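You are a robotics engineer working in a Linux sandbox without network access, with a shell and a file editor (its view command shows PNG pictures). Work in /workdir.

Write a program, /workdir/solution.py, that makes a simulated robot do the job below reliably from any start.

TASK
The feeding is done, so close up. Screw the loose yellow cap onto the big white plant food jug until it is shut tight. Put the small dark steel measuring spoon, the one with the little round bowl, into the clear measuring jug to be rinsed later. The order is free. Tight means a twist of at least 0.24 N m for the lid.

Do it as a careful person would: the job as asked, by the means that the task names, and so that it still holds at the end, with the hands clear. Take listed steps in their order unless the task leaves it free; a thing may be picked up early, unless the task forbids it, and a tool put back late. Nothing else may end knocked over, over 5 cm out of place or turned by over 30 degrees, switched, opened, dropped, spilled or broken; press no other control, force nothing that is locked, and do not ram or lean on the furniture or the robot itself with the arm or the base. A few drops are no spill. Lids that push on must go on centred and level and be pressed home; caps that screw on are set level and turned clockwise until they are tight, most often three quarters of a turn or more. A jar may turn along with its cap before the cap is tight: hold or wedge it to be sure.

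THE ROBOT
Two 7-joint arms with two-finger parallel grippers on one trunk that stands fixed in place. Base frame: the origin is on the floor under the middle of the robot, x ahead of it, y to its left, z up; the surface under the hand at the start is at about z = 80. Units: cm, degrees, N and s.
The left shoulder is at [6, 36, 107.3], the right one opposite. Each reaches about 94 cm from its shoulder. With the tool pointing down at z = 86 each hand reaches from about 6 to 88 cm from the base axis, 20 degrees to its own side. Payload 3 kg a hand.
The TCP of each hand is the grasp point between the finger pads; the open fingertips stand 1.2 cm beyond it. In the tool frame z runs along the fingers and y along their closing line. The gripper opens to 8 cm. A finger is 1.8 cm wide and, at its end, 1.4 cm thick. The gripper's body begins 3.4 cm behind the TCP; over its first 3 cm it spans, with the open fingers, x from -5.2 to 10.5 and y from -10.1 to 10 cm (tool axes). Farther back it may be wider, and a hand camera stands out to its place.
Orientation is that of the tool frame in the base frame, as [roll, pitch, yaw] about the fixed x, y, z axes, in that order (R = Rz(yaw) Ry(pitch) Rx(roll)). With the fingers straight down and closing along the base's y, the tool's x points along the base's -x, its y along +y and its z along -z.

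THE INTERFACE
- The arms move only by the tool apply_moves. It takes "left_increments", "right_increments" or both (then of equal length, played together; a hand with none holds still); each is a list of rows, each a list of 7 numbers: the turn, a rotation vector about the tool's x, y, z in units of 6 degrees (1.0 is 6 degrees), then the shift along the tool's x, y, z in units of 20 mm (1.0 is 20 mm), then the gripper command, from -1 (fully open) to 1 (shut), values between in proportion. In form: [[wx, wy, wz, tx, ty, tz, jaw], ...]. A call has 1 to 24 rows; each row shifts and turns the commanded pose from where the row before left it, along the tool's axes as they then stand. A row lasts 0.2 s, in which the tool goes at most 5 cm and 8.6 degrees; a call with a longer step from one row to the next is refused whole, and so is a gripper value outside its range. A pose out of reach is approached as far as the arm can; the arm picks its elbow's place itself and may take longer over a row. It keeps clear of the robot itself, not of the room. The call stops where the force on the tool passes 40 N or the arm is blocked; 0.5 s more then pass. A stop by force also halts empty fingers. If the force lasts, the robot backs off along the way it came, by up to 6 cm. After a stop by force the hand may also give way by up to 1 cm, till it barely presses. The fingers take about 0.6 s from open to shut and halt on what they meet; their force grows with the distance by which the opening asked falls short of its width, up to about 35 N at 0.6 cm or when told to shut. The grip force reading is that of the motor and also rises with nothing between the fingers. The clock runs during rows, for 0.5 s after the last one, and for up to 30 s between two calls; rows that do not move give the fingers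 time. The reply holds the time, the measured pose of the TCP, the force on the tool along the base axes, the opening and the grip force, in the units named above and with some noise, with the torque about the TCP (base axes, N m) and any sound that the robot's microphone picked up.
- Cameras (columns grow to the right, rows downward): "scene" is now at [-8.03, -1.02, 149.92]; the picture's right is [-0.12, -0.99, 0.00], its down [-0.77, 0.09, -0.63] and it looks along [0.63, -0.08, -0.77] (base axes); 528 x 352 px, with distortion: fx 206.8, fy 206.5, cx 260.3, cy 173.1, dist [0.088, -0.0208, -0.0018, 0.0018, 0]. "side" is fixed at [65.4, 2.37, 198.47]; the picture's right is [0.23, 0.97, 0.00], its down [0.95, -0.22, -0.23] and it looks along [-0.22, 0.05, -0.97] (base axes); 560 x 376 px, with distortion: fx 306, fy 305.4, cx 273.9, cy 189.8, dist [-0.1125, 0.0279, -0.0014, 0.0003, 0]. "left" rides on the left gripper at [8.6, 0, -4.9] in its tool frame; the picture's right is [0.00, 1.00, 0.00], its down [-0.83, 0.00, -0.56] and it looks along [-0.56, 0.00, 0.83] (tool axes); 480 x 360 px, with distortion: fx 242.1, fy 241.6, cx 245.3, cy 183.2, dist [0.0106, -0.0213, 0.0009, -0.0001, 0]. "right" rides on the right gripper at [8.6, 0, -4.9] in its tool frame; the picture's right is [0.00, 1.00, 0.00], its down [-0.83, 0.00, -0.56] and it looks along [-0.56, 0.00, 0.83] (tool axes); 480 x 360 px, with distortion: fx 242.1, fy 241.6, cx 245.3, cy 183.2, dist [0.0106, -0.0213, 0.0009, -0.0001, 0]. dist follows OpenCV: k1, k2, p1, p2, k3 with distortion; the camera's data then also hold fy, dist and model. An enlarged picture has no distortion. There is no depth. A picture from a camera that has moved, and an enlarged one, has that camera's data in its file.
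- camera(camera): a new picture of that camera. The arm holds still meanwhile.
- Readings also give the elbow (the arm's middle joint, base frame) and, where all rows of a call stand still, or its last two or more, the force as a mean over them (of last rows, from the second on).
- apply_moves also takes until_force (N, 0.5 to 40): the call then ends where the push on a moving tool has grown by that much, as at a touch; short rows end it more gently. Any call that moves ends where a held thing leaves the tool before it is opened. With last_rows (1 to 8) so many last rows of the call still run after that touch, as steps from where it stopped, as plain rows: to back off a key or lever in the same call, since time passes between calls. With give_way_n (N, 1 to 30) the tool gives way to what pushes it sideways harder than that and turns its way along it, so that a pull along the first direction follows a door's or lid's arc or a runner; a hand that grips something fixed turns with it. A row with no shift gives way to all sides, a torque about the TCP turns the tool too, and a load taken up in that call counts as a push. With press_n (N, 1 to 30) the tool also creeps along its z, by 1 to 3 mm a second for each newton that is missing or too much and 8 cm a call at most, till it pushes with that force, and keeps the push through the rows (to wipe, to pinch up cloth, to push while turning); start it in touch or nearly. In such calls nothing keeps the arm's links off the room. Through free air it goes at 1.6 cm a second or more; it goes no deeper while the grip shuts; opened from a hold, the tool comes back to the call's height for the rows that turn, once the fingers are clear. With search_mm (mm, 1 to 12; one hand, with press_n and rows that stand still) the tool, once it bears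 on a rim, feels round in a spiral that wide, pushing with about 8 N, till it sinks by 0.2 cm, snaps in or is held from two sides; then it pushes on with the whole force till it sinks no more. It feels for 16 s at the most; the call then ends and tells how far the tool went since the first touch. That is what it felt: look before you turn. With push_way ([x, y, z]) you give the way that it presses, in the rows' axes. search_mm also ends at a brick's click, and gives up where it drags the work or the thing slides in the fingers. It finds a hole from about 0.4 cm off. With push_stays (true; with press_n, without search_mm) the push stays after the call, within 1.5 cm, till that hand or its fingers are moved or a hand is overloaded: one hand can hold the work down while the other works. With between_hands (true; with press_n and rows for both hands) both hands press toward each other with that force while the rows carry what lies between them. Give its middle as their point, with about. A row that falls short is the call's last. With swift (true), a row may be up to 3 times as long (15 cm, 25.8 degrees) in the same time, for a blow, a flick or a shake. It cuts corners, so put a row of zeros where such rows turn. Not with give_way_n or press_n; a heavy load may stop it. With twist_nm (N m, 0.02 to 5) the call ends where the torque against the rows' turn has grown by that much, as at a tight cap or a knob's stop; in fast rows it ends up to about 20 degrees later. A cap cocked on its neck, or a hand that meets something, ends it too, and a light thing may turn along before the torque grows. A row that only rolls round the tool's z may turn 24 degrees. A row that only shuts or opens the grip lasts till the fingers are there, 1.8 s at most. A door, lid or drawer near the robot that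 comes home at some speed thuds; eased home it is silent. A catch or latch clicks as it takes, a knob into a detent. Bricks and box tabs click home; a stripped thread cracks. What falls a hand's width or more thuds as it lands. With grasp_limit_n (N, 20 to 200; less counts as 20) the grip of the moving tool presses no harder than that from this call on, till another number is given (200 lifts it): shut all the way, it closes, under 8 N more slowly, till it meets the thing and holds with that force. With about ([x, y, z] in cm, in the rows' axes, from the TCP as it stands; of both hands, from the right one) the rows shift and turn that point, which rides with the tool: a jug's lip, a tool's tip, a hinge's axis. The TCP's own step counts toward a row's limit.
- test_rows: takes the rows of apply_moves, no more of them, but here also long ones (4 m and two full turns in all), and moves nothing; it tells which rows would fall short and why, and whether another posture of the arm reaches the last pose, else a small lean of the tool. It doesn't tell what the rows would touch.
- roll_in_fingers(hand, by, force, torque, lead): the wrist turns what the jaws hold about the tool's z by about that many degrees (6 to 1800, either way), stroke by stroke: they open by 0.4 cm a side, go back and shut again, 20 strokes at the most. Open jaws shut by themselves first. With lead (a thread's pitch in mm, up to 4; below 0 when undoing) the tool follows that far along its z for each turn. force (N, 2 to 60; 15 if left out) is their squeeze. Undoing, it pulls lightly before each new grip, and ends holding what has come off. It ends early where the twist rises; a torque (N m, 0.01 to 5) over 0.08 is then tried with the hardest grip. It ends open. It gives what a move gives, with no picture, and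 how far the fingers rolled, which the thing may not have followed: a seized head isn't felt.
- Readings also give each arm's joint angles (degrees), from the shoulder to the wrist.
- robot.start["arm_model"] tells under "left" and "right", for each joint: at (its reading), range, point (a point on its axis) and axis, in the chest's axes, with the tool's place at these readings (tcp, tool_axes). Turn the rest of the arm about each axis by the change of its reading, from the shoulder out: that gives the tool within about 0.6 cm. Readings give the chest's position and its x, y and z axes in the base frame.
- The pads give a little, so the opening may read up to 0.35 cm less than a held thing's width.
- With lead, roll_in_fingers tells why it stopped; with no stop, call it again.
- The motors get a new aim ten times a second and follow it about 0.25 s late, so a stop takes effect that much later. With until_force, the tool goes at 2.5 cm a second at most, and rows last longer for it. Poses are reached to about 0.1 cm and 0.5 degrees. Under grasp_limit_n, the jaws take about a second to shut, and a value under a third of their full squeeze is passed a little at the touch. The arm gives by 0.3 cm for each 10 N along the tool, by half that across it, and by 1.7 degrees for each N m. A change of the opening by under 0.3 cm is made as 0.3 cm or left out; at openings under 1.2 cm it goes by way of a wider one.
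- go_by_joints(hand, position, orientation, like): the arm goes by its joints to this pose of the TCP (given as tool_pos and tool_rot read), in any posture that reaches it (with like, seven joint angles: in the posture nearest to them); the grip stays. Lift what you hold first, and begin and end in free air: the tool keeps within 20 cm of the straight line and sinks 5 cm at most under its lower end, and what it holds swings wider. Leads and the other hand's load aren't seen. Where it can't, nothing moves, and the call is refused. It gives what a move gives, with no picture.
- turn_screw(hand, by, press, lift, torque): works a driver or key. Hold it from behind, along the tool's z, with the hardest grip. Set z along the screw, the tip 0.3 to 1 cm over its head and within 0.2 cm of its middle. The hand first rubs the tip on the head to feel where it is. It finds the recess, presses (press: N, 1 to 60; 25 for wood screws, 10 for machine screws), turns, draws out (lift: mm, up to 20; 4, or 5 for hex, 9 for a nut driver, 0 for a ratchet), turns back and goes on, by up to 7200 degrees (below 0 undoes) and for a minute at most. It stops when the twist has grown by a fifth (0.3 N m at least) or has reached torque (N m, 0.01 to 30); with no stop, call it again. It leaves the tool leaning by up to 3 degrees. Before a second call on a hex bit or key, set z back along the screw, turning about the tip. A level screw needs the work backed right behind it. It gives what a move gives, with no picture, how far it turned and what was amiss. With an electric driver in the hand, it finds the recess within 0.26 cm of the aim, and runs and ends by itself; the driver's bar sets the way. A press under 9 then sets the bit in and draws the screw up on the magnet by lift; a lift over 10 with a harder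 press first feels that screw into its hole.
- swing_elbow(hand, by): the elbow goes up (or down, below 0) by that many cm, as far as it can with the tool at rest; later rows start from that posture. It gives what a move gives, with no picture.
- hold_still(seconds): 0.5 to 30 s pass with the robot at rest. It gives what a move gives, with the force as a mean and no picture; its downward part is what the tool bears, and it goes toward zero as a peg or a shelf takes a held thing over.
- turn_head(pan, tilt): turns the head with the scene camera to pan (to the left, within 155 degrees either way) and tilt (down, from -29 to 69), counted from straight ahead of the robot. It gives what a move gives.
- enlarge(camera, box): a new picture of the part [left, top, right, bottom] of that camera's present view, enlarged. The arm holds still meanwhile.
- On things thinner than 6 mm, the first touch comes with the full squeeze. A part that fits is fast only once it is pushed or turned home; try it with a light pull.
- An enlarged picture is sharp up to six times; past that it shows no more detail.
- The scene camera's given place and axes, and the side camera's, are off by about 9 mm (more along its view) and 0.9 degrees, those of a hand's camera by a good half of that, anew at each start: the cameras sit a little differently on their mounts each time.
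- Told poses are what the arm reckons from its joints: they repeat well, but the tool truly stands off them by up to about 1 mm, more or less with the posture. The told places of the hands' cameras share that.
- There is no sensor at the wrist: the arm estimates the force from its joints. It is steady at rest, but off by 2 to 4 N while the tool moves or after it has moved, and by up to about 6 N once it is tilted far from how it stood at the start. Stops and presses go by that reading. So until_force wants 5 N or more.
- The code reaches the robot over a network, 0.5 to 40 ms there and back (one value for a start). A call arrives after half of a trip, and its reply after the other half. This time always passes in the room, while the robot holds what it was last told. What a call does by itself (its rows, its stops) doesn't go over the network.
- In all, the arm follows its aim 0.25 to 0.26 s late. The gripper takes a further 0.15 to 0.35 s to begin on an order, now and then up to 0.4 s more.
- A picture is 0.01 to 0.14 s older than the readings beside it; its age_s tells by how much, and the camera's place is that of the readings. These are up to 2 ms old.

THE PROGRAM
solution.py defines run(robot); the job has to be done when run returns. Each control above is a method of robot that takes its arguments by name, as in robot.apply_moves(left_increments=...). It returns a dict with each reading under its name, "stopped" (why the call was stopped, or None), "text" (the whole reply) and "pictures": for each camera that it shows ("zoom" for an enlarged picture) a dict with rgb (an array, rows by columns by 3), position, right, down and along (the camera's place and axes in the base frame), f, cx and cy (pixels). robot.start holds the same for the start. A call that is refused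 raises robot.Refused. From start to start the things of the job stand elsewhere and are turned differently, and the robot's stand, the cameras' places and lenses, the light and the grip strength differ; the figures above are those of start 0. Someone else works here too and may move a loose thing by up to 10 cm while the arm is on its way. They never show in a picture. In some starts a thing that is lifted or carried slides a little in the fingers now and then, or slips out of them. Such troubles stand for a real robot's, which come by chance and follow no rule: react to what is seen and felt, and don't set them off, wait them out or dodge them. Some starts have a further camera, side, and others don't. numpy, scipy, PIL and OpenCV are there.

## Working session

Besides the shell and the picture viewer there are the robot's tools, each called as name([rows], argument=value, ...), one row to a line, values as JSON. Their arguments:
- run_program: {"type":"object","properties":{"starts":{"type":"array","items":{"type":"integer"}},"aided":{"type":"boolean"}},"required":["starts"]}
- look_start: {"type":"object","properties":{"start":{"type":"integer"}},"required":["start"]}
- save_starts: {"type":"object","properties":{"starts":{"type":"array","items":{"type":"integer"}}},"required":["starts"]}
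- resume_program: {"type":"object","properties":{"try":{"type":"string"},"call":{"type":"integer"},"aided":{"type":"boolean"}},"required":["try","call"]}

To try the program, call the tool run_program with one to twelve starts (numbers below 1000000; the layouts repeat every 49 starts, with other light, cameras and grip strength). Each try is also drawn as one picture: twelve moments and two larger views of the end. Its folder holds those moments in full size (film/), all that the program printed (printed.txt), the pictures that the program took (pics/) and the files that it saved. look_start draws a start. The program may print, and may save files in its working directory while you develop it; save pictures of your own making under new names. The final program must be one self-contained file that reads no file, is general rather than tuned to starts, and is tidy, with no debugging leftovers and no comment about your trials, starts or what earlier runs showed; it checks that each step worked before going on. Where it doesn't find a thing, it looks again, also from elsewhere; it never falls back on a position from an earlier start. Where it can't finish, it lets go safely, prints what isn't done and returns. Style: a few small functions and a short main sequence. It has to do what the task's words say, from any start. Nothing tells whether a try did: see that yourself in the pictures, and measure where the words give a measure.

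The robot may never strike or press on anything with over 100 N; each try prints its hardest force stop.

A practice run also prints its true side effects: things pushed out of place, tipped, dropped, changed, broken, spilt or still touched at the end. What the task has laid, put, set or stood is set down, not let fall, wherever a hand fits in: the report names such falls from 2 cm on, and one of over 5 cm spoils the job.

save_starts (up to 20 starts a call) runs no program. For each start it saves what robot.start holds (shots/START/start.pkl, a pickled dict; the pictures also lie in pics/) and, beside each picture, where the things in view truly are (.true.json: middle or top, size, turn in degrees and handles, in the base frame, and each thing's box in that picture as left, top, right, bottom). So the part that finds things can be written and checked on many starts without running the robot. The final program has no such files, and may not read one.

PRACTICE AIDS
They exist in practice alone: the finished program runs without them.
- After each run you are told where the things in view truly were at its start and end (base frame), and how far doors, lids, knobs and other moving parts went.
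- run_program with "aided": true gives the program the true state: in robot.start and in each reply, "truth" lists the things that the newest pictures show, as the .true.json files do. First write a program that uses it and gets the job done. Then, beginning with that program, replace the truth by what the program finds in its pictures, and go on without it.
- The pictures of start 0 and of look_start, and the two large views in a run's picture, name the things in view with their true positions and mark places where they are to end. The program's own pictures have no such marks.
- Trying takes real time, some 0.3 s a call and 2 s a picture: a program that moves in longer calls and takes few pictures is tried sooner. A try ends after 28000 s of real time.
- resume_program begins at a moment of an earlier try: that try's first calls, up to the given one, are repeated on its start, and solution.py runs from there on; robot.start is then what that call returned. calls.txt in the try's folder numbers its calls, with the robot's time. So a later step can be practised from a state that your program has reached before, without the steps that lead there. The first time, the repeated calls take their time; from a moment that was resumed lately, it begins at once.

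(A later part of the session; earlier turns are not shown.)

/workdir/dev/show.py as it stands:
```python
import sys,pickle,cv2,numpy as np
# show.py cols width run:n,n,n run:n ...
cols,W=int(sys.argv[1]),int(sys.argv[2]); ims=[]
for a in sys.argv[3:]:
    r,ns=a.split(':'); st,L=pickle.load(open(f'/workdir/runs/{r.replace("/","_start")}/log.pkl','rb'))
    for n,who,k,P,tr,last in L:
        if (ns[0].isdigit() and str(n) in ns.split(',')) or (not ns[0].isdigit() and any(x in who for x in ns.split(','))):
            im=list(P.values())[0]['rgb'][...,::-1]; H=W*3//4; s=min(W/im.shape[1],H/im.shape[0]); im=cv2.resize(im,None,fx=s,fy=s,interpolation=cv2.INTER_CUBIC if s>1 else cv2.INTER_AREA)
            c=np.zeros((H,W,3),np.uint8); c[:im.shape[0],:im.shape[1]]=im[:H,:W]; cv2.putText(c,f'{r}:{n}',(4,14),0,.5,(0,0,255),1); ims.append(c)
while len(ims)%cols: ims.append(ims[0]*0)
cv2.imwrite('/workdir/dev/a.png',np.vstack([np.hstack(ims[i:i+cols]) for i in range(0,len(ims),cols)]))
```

```bash
cd /workdir && echo == 59; sed -n '/pick_up_cap/,$p' runs/017_start59/notes.txt | cut -c1-250 | tail -36; echo == 64; cut -c1-250 runs/017_start64/notes.txt | sed -n '10,110p' | grep -vE "camera|enlarge|turn_head|move left"
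```

```text
== 59
45 enlarge head_view<lookouts<survey<pick_up_cap<close_jug
    find jug [ 42.74  -8.45 148.  ] 0.49 ERR [0.64 0.35] yaw 151.0
    find cap [41.5 10.5  0. ] 0.63 ERR [1.5 0.5] yaw -90.0
46 go_by_joints go<travel<hand_views<inspect t=57.0 right [44.84, -6.8, 119.99] [-179.9, -25.8, -143.2] w=7.99 F=[-0.7, 0.5, -1.1] T=[-0.07, -0.1, 0.12]  
47 camera view<hand_views<inspect<pick_up_cap<close_jug
    find neck [42.09 -8.92  0.  ] 0.56 ERR [-0.01 -0.12] yaw 151.0
48 go_by_joints go<travel<park<travel t=59.2 right [35.98, -49.99, 135.0] [179.9, -20.1, -179.9] w=7.99 F=[-0.5, 1.8, 0.8] T=[-0.19, -0.15, 0.1]  
49 go_by_joints go<travel<hand_views<inspect t=61.5 left [40.78, 10.97, 119.97] [180.0, -25.9, 144.4] w=7.97 F=[1.5, 1.9, 1.1] T=[-0.25, 0.06, 0.25]  
50 camera view<hand_views<inspect<pick_up_cap<close_jug
    find cap [39.94  9.87  0.  ] 0.42 ERR [-0.06 -0.13] yaw -90.0
    choose ('left', Posture(position=array([39.94,  9.87, 81.6 ]), heading=np.float64(-52.60515770480294), lean=0)) 3.82
51 go_by_joints go<travel<pick_up_cap<close_jug t=63.7 left [39.91, 9.88, 105.96] [-180.0, 0.0, 127.6] w=7.97 F=[0.3, -1.6, 0.5] T=[0.16, 0.12, 0.2]  
52 apply_moves slide<move t=66.0 left [39.91, 9.84, 88.56] [-179.9, -0.2, 127.1] w=7.97 F=[0.2, -0.1, 0.8] T=[-0.01, 0.1, 0.27]  
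    move left [-2.65  0.14  2.64 -0.16 -0.01  0.23 -0.29]
53 camera view<confirm<pick_up_cap<close_jug<attempt
    find cap [39.93 10.03  0.  ] 0.57 ERR [-0.07  0.03] yaw -90.0
54 apply_moves slide<move t=67.0 left [40.0, 10.03, 84.65] [179.7, 0.1, 127.6] w=7.97 F=[0.9, 1.7, 0.6] T=[-0.01, 0.15, 0.04]  
    move left [-2.7  -0.08  2.46  0.05 -1.53 -0.17  1.38]
55 apply_moves slide<touch t=69.8 left [39.93, 9.95, 81.6] [-179.6, 0.2, 127.6] w=7.97 F=[0.7, -0.1, 0.5] T=[0.13, 0.11, 0.13]  
56 apply_moves grip<pick_up_cap<close_jug t=71.7 left [39.93, 9.95, 81.58] [-179.6, 0.2, 127.2] w=4.75 F=[0.7, 0.2, 0.4] T=[0.06, 0.06, 0.11]  
    width 4.75
57 camera view<pick_up_cap<close_jug<attempt
58 apply_moves slide<move t=73.8 left [39.89, 9.98, 88.67] [-180.0, 0.0, 127.6] w=3.77 F=[0.5, 1.3, -1.6] T=[-0.04, 0.0, 0.06] stopped in row 8 (left hand): the held thing left the tool; the commanded pose is now the measured one 
    TRUTH lid [33.5, 5.6, 81.2] yaw -31.0 tilt 180
    TROUBLE the left hand did not get through
59 apply_moves grip<attempt t=75.5 right [35.98, -50.05, 134.95] [179.8, -20.0, -179.9] w=7.99 F=[0.0, 1.7, -0.3] T=[-0.16, -0.14, 0.05]  
60 apply_moves slide<move t=77.3 left [39.83, 10.02, 106.06] [-180.0, 0.0, 127.7] w=0.0 F=[-0.7, 0.8, 0.5] T=[-0.07, -0.04, 0.04]  
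    move left [-4.   -0.26  3.78  0.05  1.59  0.11 -1.22]
61 go_by_joints go<travel<park<lookouts t=79.6 left [36.0, 50.01, 134.94] [-179.9, -19.8, -179.9] w=0.0 F=[0.5, 0.6, -0.1] T=[0.05, -0.05, 0.28]  
62 turn_head lookouts<survey<close_jug<attempt
63 camera head_view<lookouts<survey<close_jug<attempt
64 enlarge head_view<lookouts<survey<close_jug<attempt
    find jug [ 42.74  -8.45 148.  ] 0.49 ERR [0.64 0.35] yaw 151.0
65 go_by_joints go<travel<hand_views<inspect t=84.9 left [44.39, -10.39, 120.0] [-179.8, -25.9, 129.5] w=0.0 F=[0.4, 1.4, -0.4] T=[-0.08, 0.01, 0.16]  
66 camera view<hand_views<inspect<close_jug<attempt
    find neck [41.98 -8.8   0.  ] 0.51 ERR [-0.12 -0.  ] yaw 151.0
== 64
    find beaker [ 60.58  30.08 272.  ] 0.31 ERR [-1.52  2.08] yaw -90.0
    find spoon [ 82.81  11.46 336.75] 0.46 ERR [-1.91  2.59] yaw -25.0
6 go_by_joints go<travel<hand_views<inspect t=12.1 right [51.68, -2.25, 120.11] [179.7, -25.9, -143.3] w=8.01 F=[-0.2, -1.4, -0.3] T=[0.1, 0.21, -0.3]  
    TRUTH lid [45.0, 15.0, 81.1] yaw -90.0 tilt 0
    find neck [51.8  -5.79  0.  ] 0.51 ERR [-0.1   0.21] yaw 64.0
8 go_by_joints go<travel<park<travel t=15.3 right [36.09, -50.0, 135.03] [180.0, -19.9, -179.8] w=8.01 F=[-0.3, -0.8, -1.0] T=[-0.01, 0.06, -0.45]  
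9 go_by_joints go<travel<hand_views<inspect t=18.0 left [61.44, 29.99, 120.03] [180.0, -26.2, 173.8] w=8.01 F=[-1.3, 0.5, -1.2] T=[-0.07, 0.05, 0.06]  
    find beaker [ 62.22  27.98 272.  ] 0.45 ERR [ 0.12 -0.02] yaw -90.0
11 go_by_joints go<travel<hand_views<inspect t=20.6 left [58.86, 19.2, 119.97] [-180.0, 4.9, 162.4] w=8.01 F=[-1.4, 3.3, 0.2] T=[-0.36, 0.04, -0.08]  
    find spoon [ 84.66   8.91 335.5 ] 0.42 ERR [-0.05  0.04] yaw -25.0
    choose ('left', Posture(position=array([77.38, 12.22, 81.45]), heading=np.float64(335.5), lean=10)) 1.93
13 go_by_joints go<travel<pick_up_spoon<rinse_spoon t=23.4 left [77.33, 12.24, 106.1] [180.0, 10.1, 155.7] w=8.01 F=[0.5, 0.0, -2.0] T=[-0.05, 0.15, 0.0]  
14 apply_moves slide<move t=25.6 left [77.38, 12.32, 90.39] [180.0, 10.0, 155.2] w=8.01 F=[0.1, 0.8, -1.2] T=[-0.23, 0.11, 0.01]  
    find spoon [ 85.05   8.78 335.12] 0.37 ERR [ 0.33 -0.09] yaw -25.0
16 apply_moves grip<pick_up_spoon<rinse_spoon t=27.3 left [77.36, 12.21, 90.39] [180.0, 10.0, 155.2] w=4.0 F=[0.5, 1.3, -1.2] T=[-0.27, 0.17, -0.02]  
17 apply_moves slide<move t=28.8 left [77.82, 12.22, 83.95] [180.0, 10.0, 155.2] w=4.0 F=[-2.4, 0.1, -1.6] T=[0.0, -0.1, -0.01]  
18 apply_moves slide<touch t=31.7 left [77.74, 12.16, 81.34] [180.0, 10.0, 155.2] w=4.0 F=[-1.0, 0.0, -1.0] T=[-0.11, 0.06, 0.03] stopped in row 11 (left hand): the force on the tool changed by as much as was asked; the commanded pose now lies on the
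    touch 81.34
19 apply_moves slide<move t=33.1 left [77.81, 12.03, 81.51] [180.0, 10.0, 155.2] w=4.0 F=[-1.5, 0.6, -2.3] T=[-0.14, -0.07, 0.08]  
20 apply_moves grip<pick_up_spoon<rinse_spoon t=34.5 left [77.81, 12.03, 81.5] [180.0, 10.0, 155.2] w=1.9 F=[-1.6, 0.5, -2.3] T=[-0.14, -0.05, 0.07]  
    TRUTH measuring spoon [81.0, 10.6, 80.4] yaw -23.0 tilt 10
    width 1.90
22 apply_moves slide<move t=35.8 left [77.84, 12.04, 84.98] [180.0, 10.0, 155.2] w=0.0 F=[-1.9, 0.5, -2.9] T=[-0.06, -0.14, 0.06] stopped in row 4 (left hand): the held thing left the tool; the commanded pose is now the measured one 
    TROUBLE the left hand did not get through
23 apply_moves grip<attempt t=37.5 left [77.86, 12.03, 85.01] [180.0, 10.0, 155.2] w=8.01 F=[-1.7, 0.1, -2.0] T=[-0.1, 0.01, 0.07]  
24 apply_moves grip<attempt t=39.2 right [35.98, -49.96, 134.99] [180.0, -19.9, -179.8] w=8.01 F=[0.4, 0.7, -0.6] T=[-0.14, 0.12, -0.26]  
25 apply_moves slide<move t=41.2 left [77.8, 12.0, 105.91] [180.0, 10.0, 155.2] w=8.01 F=[0.7, 0.9, -0.9] T=[-0.18, 0.1, -0.01]  
26 go_by_joints go<travel<park<lookouts t=43.6 left [36.02, 50.03, 135.05] [-179.8, -19.8, 180.0] w=8.01 F=[-0.3, 1.7, -0.5] T=[-0.04, 0.17, -0.04]  
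    find jug [49.58 -3.67 68.  ] 0.47 ERR [-2.32  2.33] yaw 64.0
    find beaker [ 60.62  30.1  272.  ] 0.30 ERR [-1.48  2.1 ] yaw -90.0
    find spoon [ 82.48  11.66 337.38] 0.46 ERR [-2.09  2.56] yaw -23.0
30 go_by_joints go<travel<hand_views<inspect t=49.2 right [51.62, -2.19, 120.03] [179.9, -26.0, -143.6] w=8.01 F=[-0.8, -0.7, 0.6] T=[0.31, 0.2, -0.13]  
    find neck [51.81 -5.82  0.  ] 0.49 ERR [-0.09  0.18] yaw 64.0
32 go_by_joints go<travel<park<travel t=52.4 right [36.09, -49.97, 135.01] [-180.0, -19.9, -179.9] w=8.01 F=[-1.6, 0.7, -1.6] T=[-0.13, 0.12, -0.41]  
33 go_by_joints go<travel<hand_views<inspect t=55.1 left [61.5, 30.08, 119.96] [179.9, -25.9, 174.0] w=8.01 F=[0.2, 1.1, -1.3] T=[-0.11, 0.23, 0.06]  
    find beaker [ 62.2   27.94 272.  ] 0.44 ERR [ 0.1  -0.06] yaw -90.0
35 go_by_joints go<travel<hand_views<inspect t=57.0 left [58.49, 19.29, 120.04] [179.8, 4.9, 162.2] w=8.01 F=[-3.1, 1.9, -1.3] T=[-0.11, -0.18, -0.08]  
    find spoon [ 84.53   9.06 324.25] 0.32 ERR [-0.04 -0.03] yaw -23.0
    TROUBLE the spoon is not where it was
37 apply_moves grip<attempt t=58.0 left [58.48, 19.31, 120.04] [179.9, 4.9, 162.3] w=8.01 F=[-3.0, 2.0, -1.2] T=[-0.11, -0.17, -0.07]  
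38 apply_moves grip<attempt t=59.7 right [36.0, -50.04, 134.99] [179.9, -19.9, -179.9] w=8.01 F=[0.5, -1.2, -0.5] T=[0.17, 0.14, -0.31]  
39 go_by_joints go<travel<park<lookouts t=62.4 left [36.05, 49.94, 135.02] [-180.0, -20.0, 179.8] w=8.01 F=[-0.4, 1.6, -0.7] T=[-0.18, 0.06, 0.05]  
    find jug [49.58 -3.67 68.  ] 0.46 ERR [-2.32  2.33] yaw 64.0
    find beaker [ 60.63  30.1  272.  ] 0.31 ERR [-1.47  2.1 ] yaw -90.0
    find spoon [ 82.48  11.66 337.38] 0.46 ERR [-2.09  2.56] yaw -23.0
43 go_by_joints go<travel<hand_views<inspect t=68.0 right [51.65, -2.21, 120.0] [179.9, -25.9, -143.4] w=8.01 F=[-0.7, -0.9, -1.1] T=[0.24, 0.19, -0.41]  
    find neck [51.8  -5.82  0.  ] 0.50 ERR [-0.1   0.18] yaw 64.0
45 go_by_joints go<travel<park<travel t=71.1 right [36.09, -49.99, 134.95] [-179.9, -19.9, 180.0] w=8.01 F=[-0.6, -1.8, -1.3] T=[0.09, 0.22, -0.29]  
46 go_by_joints go<travel<hand_views<inspect t=73.8 left [61.49, 29.99, 120.06] [-179.7, -25.9, 173.6] w=8.01 F=[-0.4, 1.3, -1.6] T=[-0.09, 0.05, 0.08]  
    find beaker [ 62.24  27.92 272.  ] 0.45 ERR [ 0.14 -0.08] yaw -90.0
48 go_by_joints go<travel<hand_views<inspect t=75.9 left [58.39, 19.24, 119.98] [-179.9, 5.1, 162.4] w=8.01 F=[-0.7, 2.9, -1.2] T=[-0.17, 0.1, 0.02]  
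    find spoon [ 84.5    9.09 336.38] 0.34 ERR [-0.07 -0.01] yaw -23.0
    choose ('left', Posture(position=array([77.17, 12.3 , 81.45]), heading=np.float64(336.375), lean=10)) 1.83
50 go_by_joints go<travel<pick_up_spoon<rinse_spoon t=77.9 left [77.2, 12.25, 106.0] [180.0, 10.0, 156.3] w=8.01 F=[-2.1, 1.3, -0.9] T=[-0.29, -0.06, 0.04]  
51 apply_moves slide<move t=80.0 left [77.17, 12.25, 90.51] [180.0, 10.1, 156.4] w=8.01 F=[-1.2, 0.9, 0.3] T=[-0.19, 0.11, -0.02]  
    find spoon [ 84.66   9.   335.75] 0.41 ERR [ 0.08 -0.1 ] yaw -23.0
53 apply_moves grip<pick_up_spoon<rinse_spoon t=81.6 left [77.16, 12.25, 90.5] [180.0, 10.1, 156.3] w=4.0 F=[-1.0, 0.7, 0.0] T=[-0.16, 0.13, -0.03]  
54 apply_moves slide<move t=83.0 left [77.32, 12.35, 83.98] [180.0, 10.0, 155.8] w=4.0 F=[-0.2, 0.1, -0.1] T=[0.05, 0.13, 0.17]  
55 apply_moves slide<touch t=85.8 left [77.39, 12.31, 81.35] [180.0, 10.0, 155.8] w=4.0 F=[0.1, 0.6, 0.4] T=[-0.07, 0.09, 0.24] stopped in row 11 (left hand): the force on the tool changed by as much as was asked; the commanded pose now lies on the r
    touch 81.35
56 apply_moves slide<move t=86.6 left [77.4, 12.27, 81.47] [180.0, 10.0, 155.8] w=4.0 F=[0.0, 0.6, -0.4] T=[-0.07, 0.14, 0.13]  
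57 apply_moves grip<pick_up_spoon<rinse_spoon t=88.1 left [77.4, 12.27, 81.48] [180.0, 10.0, 155.8] w=1.87 F=[0.0, 0.8, -0.4] T=[-0.08, 0.13, 0.15]  
    width 1.87
59 apply_moves slide<move t=89.7 left [77.38, 12.29, 85.85] [180.0, 10.0, 155.8] w=0.0 F=[-0.9, -0.1, -1.0] T=[-0.02, -0.03, -0.08] stopped in row 5 (left hand): the held thing left the tool; the commanded pose is now the measured one 
    TRUTH measuring spoon [80.1, 11.0, 80.4] yaw -24.0 tilt 10
    TROUBLE the left hand did not get through
60 apply_moves grip<attempt t=91.4 left [77.38, 12.28, 85.88] [180.0, 10.0, 155.8] w=8.01 F=[-1.0, -0.1, -0.8] T=[-0.02, -0.04, -0.06]  
61 apply_moves grip<attempt t=93.1 right [35.98, -49.94, 135.0] [-179.9, -19.8, 179.9] w=8.01 F=[-0.5, 0.0, 0.3] T=[-0.05, 0.19, -0.32]  
62 apply_moves slide<move t=95.0 left [77.35, 12.32, 105.97] [180.0, 10.0, 155.9] w=8.01 F=[0.0, 2.4, -2.3] T=[-0.26, 0.06, -0.09]  
63 go_by_joints go<travel<park<lookouts t=97.4 left [35.95, 49.97, 135.07] [-179.9, -20.0, 179.8] w=8.01 F=[0.7, 0.0, -0.7] T=[0.0, 0.13, 0.0]  
    find jug [49.54 -3.67 64.  ] 0.47 ERR [-2.36  2.33] yaw 64.0
```

```bash
cd /workdir && python3 dev/show.py 3 520 017/59:53,57,64 017/64:15,21,58 017/64:12,36,49; cat runs/017_start59/calls.txt | sed -n 54,60p | cut -c1-300
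```

```text
54 67.0 s apply_moves
55 69.8 s apply_moves
56 71.7 s apply_moves
57 71.8 s camera
58 73.8 s apply_moves
59 75.5 s apply_moves
60 77.3 s apply_moves
```

View /workdir/dev/a.png

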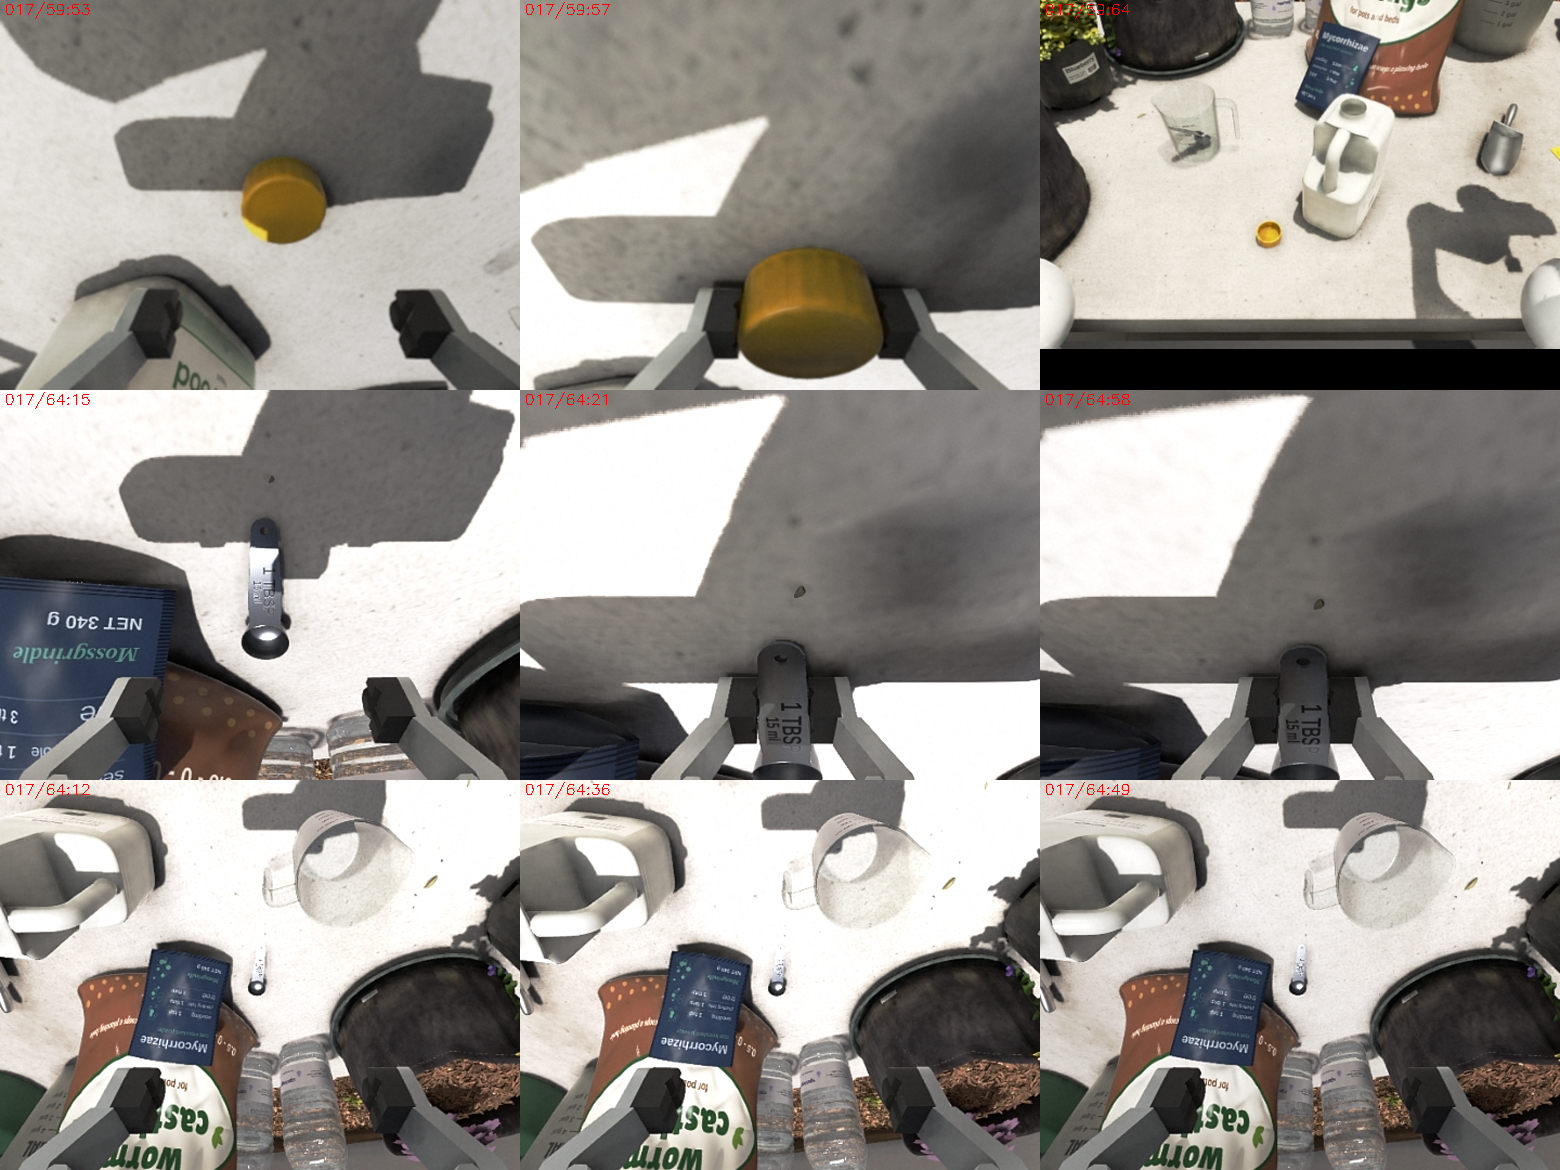

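```bash
cd /workdir && cat > solution.py <<'E'
import numpy as np
from scipy.spatial.transform import Rotation
def run(robot):
    r=robot.start
    R=Rotation.from_euler('xyz',r['left_tool_rot'],degrees=True).as_matrix()
    up=np.array([0,0,1.])@R
    for i in range(22):
        r=robot.apply_moves(left_increments=[[0,0,0,*map(float,up*0.25),1]])
        t=[t for t in r['truth'] if t['name'] in ('lid','measuring spoon')]
        print(r['time'],r['left_tool_pos'][2],r['left_width'],r['left_grasp_force'],[(t['centre'],t['yaw'],t['tilt']) for t in t],(r['stopped'] or '')[:60])
        if r['stopped']: break
E
```

```text
(no output)
```

resume_program(try="runs/017_start64", call=21, aided=true)

```text
start 64: the program ran to its end; ended at 39 s after 6 calls; force stops 0; side effects: none; picture: runs/018_start64/film.png
truly, at the start (base frame, cm): plant food jug middle [51.9, -6.0, 93.4], turned 64.0 degrees; measuring spoon middle [81.0, 10.6, 80.4], turned -25.0 degrees; measuring jug middle [62.1, 26.5, 87.3], turned -90.0 degrees
truly, at the end (base frame, cm): plant food jug middle [51.9, -6.0, 93.4], turned 64.0 degrees; measuring spoon middle [80.3, 10.8, 80.4], turned -25.0 degrees; measuring jug middle [62.1, 26.5, 87.3], turned -90.0 degrees; bark crumb middle [73.6, 14.4, 80.1], turned -55.0 degrees; mycorrhizae pouch middle [75.9, -2.2, 85.4], turned -121.0 degrees; pouch top middle [81.9, -5.8, 92.7]; lid middle [45.0, 15.0, 81.1], turned -90.0 degrees; worm castings sack middle [94.3, -17.1, 90.5], turned -125.0 degrees; full water bottle middle [113.3, 13.0, 96.3], turned -87.0 degrees; part-used water bottle middle [115.2, -4.0, 96.3], turned -122.0 degrees; large plant saucer middle [107.5, 42.1, 81.2], turned -90.0 degrees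; planted grow bag middle [107.3, 42.2, 96.4], turned -90.0 degrees
35.3 81.98 2.05 0.0 [([81.1, 10.6, 80.7], -24.0, 5), ([45.0, 15.0, 81.1], -90.0, 0)] 
36.0 82.43 1.9 32.2 [([81.0, 10.6, 81.2], -24.0, 5), ([45.0, 15.0, 81.1], -90.0, 0)] 
36.7 82.94 1.9 31.9 [([81.0, 10.6, 81.7], -24.0, 5), ([45.0, 15.0, 81.1], -90.0, 0)] 
37.5 83.39 1.9 31.9 [([81.0, 10.6, 82.1], -24.0, 5), ([45.0, 15.0, 81.1], -90.0, 0)] 
38.2 83.89 2.08 0.2 [([80.8, 10.7, 81.8], -24.0, 9), ([45.0, 15.0, 81.1], -90.0, 0)] 
38.7 84.26 0.0 24.8 [([80.3, 10.8, 80.4], -25.0, 10), ([45.0, 15.0, 81.1], -90.0, 0)] stopped in row 1 (left hand): the held thing left the tool;
```

resume_program(try="runs/017_start59", call=57, aided=true)

```text
start 59: the program ran to its end; ended at 79 s after 10 calls; force stops 0; side effects: none; picture: runs/019_start59/film.png
truly, at the start (base frame, cm): plant food jug middle [42.1, -8.8, 93.4], turned 151.0 degrees; measuring spoon middle [76.0, 5.6, 80.4], turned -25.0 degrees; measuring jug middle [57.1, 21.5, 87.3], turned -90.0 degrees
truly, at the end (base frame, cm): plant food jug middle [42.1, -8.8, 93.4], turned 151.0 degrees; measuring spoon middle [56.1, 24.2, 85.1], turned -43.0 degrees; measuring jug middle [57.1, 21.6, 87.3], turned -90.0 degrees; lid middle [32.6, 5.2, 81.6], turned -27.0 degrees; mycorrhizae pouch middle [70.9, -7.2, 85.4], turned -121.0 degrees; pouch top middle [76.9, -10.8, 92.7]
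72.5 82.06 4.75 29.7 [([56.1, 24.2, 85.1], -43.0, 46), ([39.9, 9.9, 81.6], -90.0, 0)] 
73.2 82.63 4.75 30.1 [([56.1, 24.2, 85.1], -43.0, 46), ([39.9, 9.9, 82.1], -90.0, 0)] 
74.0 83.09 4.75 29.8 [([56.1, 24.2, 85.1], -43.0, 46), ([39.9, 9.9, 82.6], -90.0, 0)] 
74.7 83.6 4.75 30.5 [([56.1, 24.2, 85.1], -43.0, 46), ([39.9, 9.9, 83.1], -90.0, 0)] 
75.5 84.05 4.75 30.0 [([56.1, 24.2, 85.1], -43.0, 46), ([39.9, 9.9, 83.6], -90.0, 0)] 
76.2 84.59 4.75 30.1 [([56.1, 24.2, 85.1], -43.0, 46), ([39.9, 9.9, 84.1], -90.0, 0)] 
77.0 85.08 4.75 29.8 [([56.1, 24.2, 85.1], -43.0, 46), ([39.9, 9.9, 84.6], -90.0, 0)] 
77.7 85.58 4.75 30.3 [([56.1, 24.2, 85.1], -43.0, 46), ([39.9, 9.9, 85.1], -90.0, 0)] 
78.4 86.07 4.75 30.3 [([56.1, 24.2, 85.1], -43.0, 46), ([39.9, 9.9, 85.6], -90.0, 0)] 
79.5 86.6 2.98 0.0 [([56.1, 24.2, 85.1], -43.0, 46), ([32.6, 5.1, 81.4], -25.0, 173)] stopped in row 1 (left hand): the held thing left the tool;
```

```bash
cd /workdir && for s in 64 55 56 58 63; do echo == $s; sed -n '/grip<pick_up_cap/,$p' runs/017_start$s/notes.txt | grep -vE "camera|enlarge|turn_head|move left|move right|choose" | sed 's/F=\[.*\] T=\[[^]]*\]//' | cut -c1-170 | head -24; done
```

```text
== 64
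78 apply_moves grip<pick_up_cap<close_jug t=121.0 right [45.11, 15.11, 81.58] [-179.9, -0.2, -127.0] w=4.76   
    width 4.76
80 apply_moves slide<move t=123.2 right [45.09, 15.1, 88.57] [-179.9, -0.1, -127.6] w=4.76   
    TRUTH lid [45.0, 15.0, 88.1] yaw -91.0 tilt 0
81 apply_moves slide<move t=125.0 right [44.98, 15.06, 106.03] [-179.8, -0.1, -127.6] w=4.76   
    TRUTH lid [44.9, 15.0, 105.6] yaw -91.0 tilt 0
82 go_by_joints go<travel<set_cap_on_neck<close_jug t=127.5 right [55.91, -2.98, 114.83] [179.9, -21.8, -146.5] w=4.76   
    TRUTH lid [55.7, -3.1, 114.4] yaw -108.0 tilt 22
    find neck [52.01 -5.88  0.  ] 0.52 ERR [0.11 0.12] yaw 64.0
84 apply_moves slide<move t=128.9 right [52.0, -5.89, 110.32] [179.9, -0.2, -146.5] w=4.76   
    TRUTH lid [51.9, -6.0, 109.8] yaw -109.0 tilt 0
86 apply_moves slide<touch t=132.2 right [52.0, -5.93, 106.84] [-179.8, 0.1, -147.0] w=4.76  stopped in row 14 (right hand): the force on the tool changed by as much as w
    TRUTH lid [51.9, -6.0, 106.3] yaw -110.0 tilt 0
    seat 106.84
88 apply_moves grip<set_cap_on_neck<close_jug t=133.6 right [52.01, -5.93, 106.83] [-179.8, 0.1, -147.0] w=6.45   
89 apply_moves slide<move t=134.4 right [52.01, -5.91, 106.84] [-179.8, 0.1, -146.5] w=6.45   
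90 roll_in_fingers tighten_cap<close_jug<attempt t=161.5 right [51.98, -5.97, 106.57] [179.7, -0.2, -176.7] w=7.23  the twist at the wrist rose to the torque asked for 
    TRUTH plant food jug [51.9, -6.0, 93.4] yaw 61.0 tilt 0
    TRUTH lid [51.9, -6.0, 106.1] yaw -21.0 tilt 0
    roll ['fingers rolled: 222.0', 'strokes: 4', 'stopped: the twist at the wrist rose to the torque asked for'] Posture(position=array([ 51.98,  -5.97, 106.57]), heading
91 apply_moves grip<tighten_cap<close_jug t=162.8 right [51.98, -5.97, 106.57] [179.7, -0.2, -176.7] w=8.01   
92 apply_moves slide<move t=164.2 right [51.92, -5.98, 113.51] [179.7, -0.2, -176.7] w=8.01   
94 go_by_joints go<travel<park t=166.4 right [35.96, -49.95, 134.94] [179.9, -20.0, 180.0] w=8.01   
== 55
57 apply_moves grip<pick_up_cap<close_jug t=76.9 right [40.15, 10.0, 81.69] [179.9, 20.0, 9.1] w=4.7   
    width 4.70
59 apply_moves slide<move t=78.9 right [40.17, 9.99, 88.63] [179.9, 19.9, 8.5] w=4.7   
    TRUTH lid [40.0, 10.0, 88.0] yaw -91.0 tilt 0
60 apply_moves slide<move t=80.6 right [40.13, 9.97, 106.0] [179.8, 20.0, 8.5] w=4.7   
    TRUTH lid [40.0, 10.0, 105.4] yaw -91.0 tilt 0
61 go_by_joints go<travel<set_cap_on_neck<close_jug t=84.7 right [33.77, -2.74, 114.78] [-179.8, -22.0, -129.6] w=4.7   
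    TRUTH lid [33.6, -3.0, 114.2] yaw 134.0 tilt 42
    find neck [30.57 -6.42  0.  ] 0.57 ERR [ 0.07 -0.12] yaw -68.0
63 apply_moves slide<move t=86.8 right [30.54, -6.45, 110.32] [179.9, 20.2, -130.1] w=4.7   
    TRUTH lid [30.6, -6.3, 109.7] yaw 131.0 tilt 0
65 apply_moves slide<touch t=89.1 right [30.54, -6.38, 108.48] [179.9, 20.1, -130.0] w=4.7  stopped in row 9 (right hand): the force on the tool changed by as much as was
    TRUTH lid [30.6, -6.3, 107.9] yaw 131.0 tilt 0
    seat 108.48
67 apply_moves set_cap_on_neck<close_jug<attempt t=93.0 right [30.4, -6.42, 106.93] [179.9, 20.1, -130.1] w=4.7  stopped in row 3 (right hand): it sank and bears again, o
    TRUTH lid [30.5, -6.3, 106.3] yaw 131.0 tilt 0
    search ['the right tool went since the first touch: [-0.15, -0.04, -1.55]', 'stopped in row 3 (right hand): it sank and bears again, or is held from two sides; the co
69 apply_moves grip<set_cap_on_neck<close_jug t=94.4 right [30.4, -6.42, 106.93] [179.9, 20.1, -130.1] w=6.5   
70 apply_moves slide<move t=95.5 right [30.37, -6.46, 106.88] [-179.7, 0.1, -130.0] w=6.5   
71 roll_in_fingers tighten_cap<close_jug<attempt t=123.3 right [30.49, -6.31, 106.54] [179.8, -0.1, -165.6] w=7.15  the twist at the wrist rose to the torque asked for 
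    TRUTH plant food jug [30.4, -6.3, 93.4] yaw -74.0 tilt 0
    TRUTH lid [30.4, -6.3, 106.1] yaw -144.0 tilt 0
    roll ['fingers rolled: 256.0', 'strokes: 4', 'stopped: the twist at the wrist rose to the torque asked for'] Posture(position=array([ 30.49,  -6.31, 106.54]), heading
72 apply_moves grip<tighten_cap<close_jug t=124.5 right [30.49, -6.31, 106.55] [179.8, -0.1, -165.6] w=8.0   
== 56
56 apply_moves grip<pick_up_cap<close_jug t=72.8 left [40.02, 14.99, 81.61] [-179.9, 10.0, 117.6] w=4.7   
    width 4.70
58 apply_moves slide<move t=74.8 left [40.03, 15.11, 88.56] [-180.0, 10.1, 117.1] w=4.7   
    TRUTH lid [40.1, 15.2, 88.0] yaw -90.0 tilt 0
59 apply_moves slide<move t=76.9 left [39.96, 15.08, 111.99] [-180.0, 10.1, 117.1] w=4.7   
    TRUTH lid [40.0, 15.1, 111.5] yaw -90.0 tilt 0
60 go_by_joints go<travel<set_cap_on_neck<close_jug t=79.4 left [46.8, -3.48, 114.8] [-179.7, -21.9, 135.8] w=4.7   
    TRUTH lid [46.7, -3.2, 114.4] yaw -75.0 tilt 32
    find neck [43.22  0.18  0.  ] 0.51 ERR [ 0.02 -0.12] yaw -27.0
62 apply_moves slide<move t=81.3 left [43.21, 0.24, 110.36] [179.8, 10.0, 136.1] w=4.7   
    TRUTH lid [43.3, 0.3, 109.8] yaw -71.0 tilt 0
64 apply_moves slide<touch t=84.4 left [43.21, 0.18, 106.9] [179.4, 10.0, 136.0] w=4.7  stopped in row 13 (left hand): the force on the tool changed by as much as was ask
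    TRUTH lid [43.2, 0.3, 106.3] yaw -71.0 tilt 0
    seat 106.90
66 apply_moves grip<set_cap_on_neck<close_jug t=86.2 left [43.24, 0.19, 106.93] [179.4, 10.0, 136.0] w=6.5   
67 apply_moves slide<move t=87.1 left [43.22, 0.28, 106.91] [-179.5, 0.0, 135.7] w=6.5   
68 roll_in_fingers tighten_cap<close_jug<attempt t=116.8 left [43.08, 0.17, 106.57] [-179.7, 0.6, 84.9] w=7.02  the twist at the wrist rose to the torque asked for 
    TRUTH plant food jug [43.2, 0.3, 93.4] yaw -34.0 tilt 0
    TRUTH lid [43.2, 0.3, 106.1] yaw 0.0 tilt 0
    roll ['fingers rolled: 270.0', 'strokes: 4', 'stopped: the twist at the wrist rose to the torque asked for'] Posture(position=array([ 43.08,   0.17, 106.57]), heading
69 apply_moves grip<tighten_cap<close_jug t=118.1 left [43.07, 0.17, 106.57] [-179.7, 0.6, 84.9] w=8.0   
70 apply_moves slide<move t=119.4 left [43.05, 0.17, 113.56] [-179.8, 0.6, 84.9] w=8.0   
72 go_by_joints go<travel<park t=121.9 left [35.97, 49.99, 135.04] [-180.0, -20.0, 179.9] w=8.0   
== 58
59 apply_moves grip<pick_up_cap<close_jug t=80.8 right [39.89, 4.86, 81.49] [-179.7, 0.2, -129.5] w=4.75   
    width 4.75
61 apply_moves slide<move t=83.0 right [39.97, 4.87, 88.64] [179.9, -0.1, -129.4] w=4.75   
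    TRUTH lid [40.1, 5.0, 88.2] yaw -90.0 tilt 0
62 apply_moves slide<move t=84.7 right [40.0, 4.91, 106.0] [179.9, -0.1, -129.4] w=4.75   
    TRUTH lid [40.1, 5.0, 105.6] yaw -90.0 tilt 0
63 go_by_joints go<travel<set_cap_on_neck<close_jug t=86.9 right [42.62, -34.02, 114.8] [-179.9, -22.1, -176.8] w=4.75   
    TRUTH lid [42.6, -34.0, 114.4] yaw -135.0 tilt 22
    find neck [ 37.67 -34.33   0.  ] 0.52 ERR [-0.03 -0.03] yaw 168.0
65 apply_moves slide<move t=88.2 right [37.62, -34.32, 110.22] [179.7, 0.1, -177.1] w=4.75   
    TRUTH lid [37.8, -34.3, 109.8] yaw -138.0 tilt 1
67 apply_moves slide<touch t=90.6 right [37.72, -34.27, 108.3] [179.8, 0.1, -177.1] w=4.75  stopped in row 9 (right hand): the force on the tool changed by as much as was
    TRUTH lid [37.8, -34.3, 107.9] yaw -138.0 tilt 0
    seat 108.30
69 apply_moves set_cap_on_neck<close_jug<attempt t=94.8 right [37.53, -34.3, 106.77] [-180.0, 0.1, -176.6] w=4.75  stopped in row 3 (right hand): it sank and bears again,
    TRUTH lid [37.7, -34.3, 106.3] yaw -138.0 tilt 0
    search ['the right tool went since the first touch: [-0.19, -0.04, -1.54]', 'stopped in row 3 (right hand): it sank and bears again, or is held from two sides; the co
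71 apply_moves grip<set_cap_on_neck<close_jug t=96.1 right [37.52, -34.3, 106.77] [-180.0, 0.1, -176.6] w=6.44   
72 apply_moves slide<move t=96.9 right [37.52, -34.3, 106.77] [-180.0, 0.1, -176.6] w=6.44   
73 roll_in_fingers tighten_cap<close_jug<attempt t=124.5 right [37.67, -34.31, 106.43] [-179.9, 0.0, 147.8] w=7.16  the twist at the wrist rose to the torque asked for 
    TRUTH lid [37.6, -34.3, 106.0] yaw -48.0 tilt 0
    roll ['fingers rolled: 256.0', 'strokes: 4', 'stopped: the twist at the wrist rose to the torque asked for'] Posture(position=array([ 37.67, -34.31, 106.43]), heading
74 apply_moves grip<tighten_cap<close_jug t=125.6 right [37.67, -34.31, 106.43] [-179.9, 0.0, 147.8] w=7.95   
75 apply_moves slide<move t=126.9 right [37.64, -34.3, 113.39] [-180.0, 0.1, 147.8] w=7.95   
== 63
56 apply_moves grip<pick_up_cap<close_jug t=68.5 left [40.02, 9.94, 81.64] [180.0, -0.1, 126.8] w=4.77   
    width 4.77
58 apply_moves slide<move t=70.5 left [39.98, 9.98, 88.59] [180.0, 0.0, 127.3] w=4.77   
    TRUTH lid [39.9, 10.0, 88.1] yaw -89.0 tilt 0
59 apply_moves slide<move t=72.6 left [39.95, 9.99, 112.04] [180.0, 0.0, 127.3] w=4.77   
    TRUTH lid [39.9, 10.0, 111.5] yaw -89.0 tilt 0
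60 go_by_joints go<travel<set_cap_on_neck<close_jug t=75.1 left [38.87, -13.65, 114.78] [180.0, -22.1, 123.6] w=4.77   
    TRUTH lid [38.7, -13.4, 114.3] yaw -95.0 tilt 22
    find neck [36.25 -9.26  0.  ] 0.50 ERR [0.05 0.04] yaw 111.0
62 apply_moves slide<move t=76.7 left [36.27, -9.12, 110.32] [-179.9, 0.1, 123.5] w=4.77   
    TRUTH lid [36.2, -9.1, 109.8] yaw -93.0 tilt 0
64 apply_moves slide<touch t=80.0 left [36.25, -9.35, 106.85] [-179.9, 0.0, 123.5] w=4.77  stopped in row 14 (left hand): the force on the tool changed by as much as was 
    TRUTH lid [36.2, -9.3, 106.3] yaw -93.0 tilt 0
    seat 106.85
66 apply_moves grip<set_cap_on_neck<close_jug t=81.1 left [36.25, -9.35, 106.85] [-179.9, 0.0, 123.5] w=6.45   
67 apply_moves slide<move t=81.8 left [36.26, -9.24, 106.88] [-179.9, 0.1, 123.5] w=6.45   
68 roll_in_fingers tighten_cap<close_jug<attempt t=110.7 left [36.23, -9.32, 106.57] [179.9, -0.4, 87.1] w=7.17  the twist at the wrist rose to the torque asked for 
    TRUTH plant food jug [36.2, -9.2, 93.4] yaw 108.0 tilt 0
    TRUTH lid [36.2, -9.2, 106.1] yaw -3.0 tilt 0
    roll ['fingers rolled: 260.0', 'strokes: 4', 'stopped: the twist at the wrist rose to the torque asked for'] Posture(position=array([ 36.23,  -9.32, 106.57]), heading
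69 apply_moves grip<tighten_cap<close_jug t=111.8 left [36.23, -9.32, 106.57] [179.9, -0.4, 87.1] w=7.95   
70 apply_moves slide<move t=113.1 left [36.21, -9.28, 113.56] [179.9, -0.4, 87.1] w=7.95   
72 go_by_joints go<travel<park t=115.6 left [35.99, 50.05, 134.94] [179.9, -19.9, -179.9] w=7.95   
```

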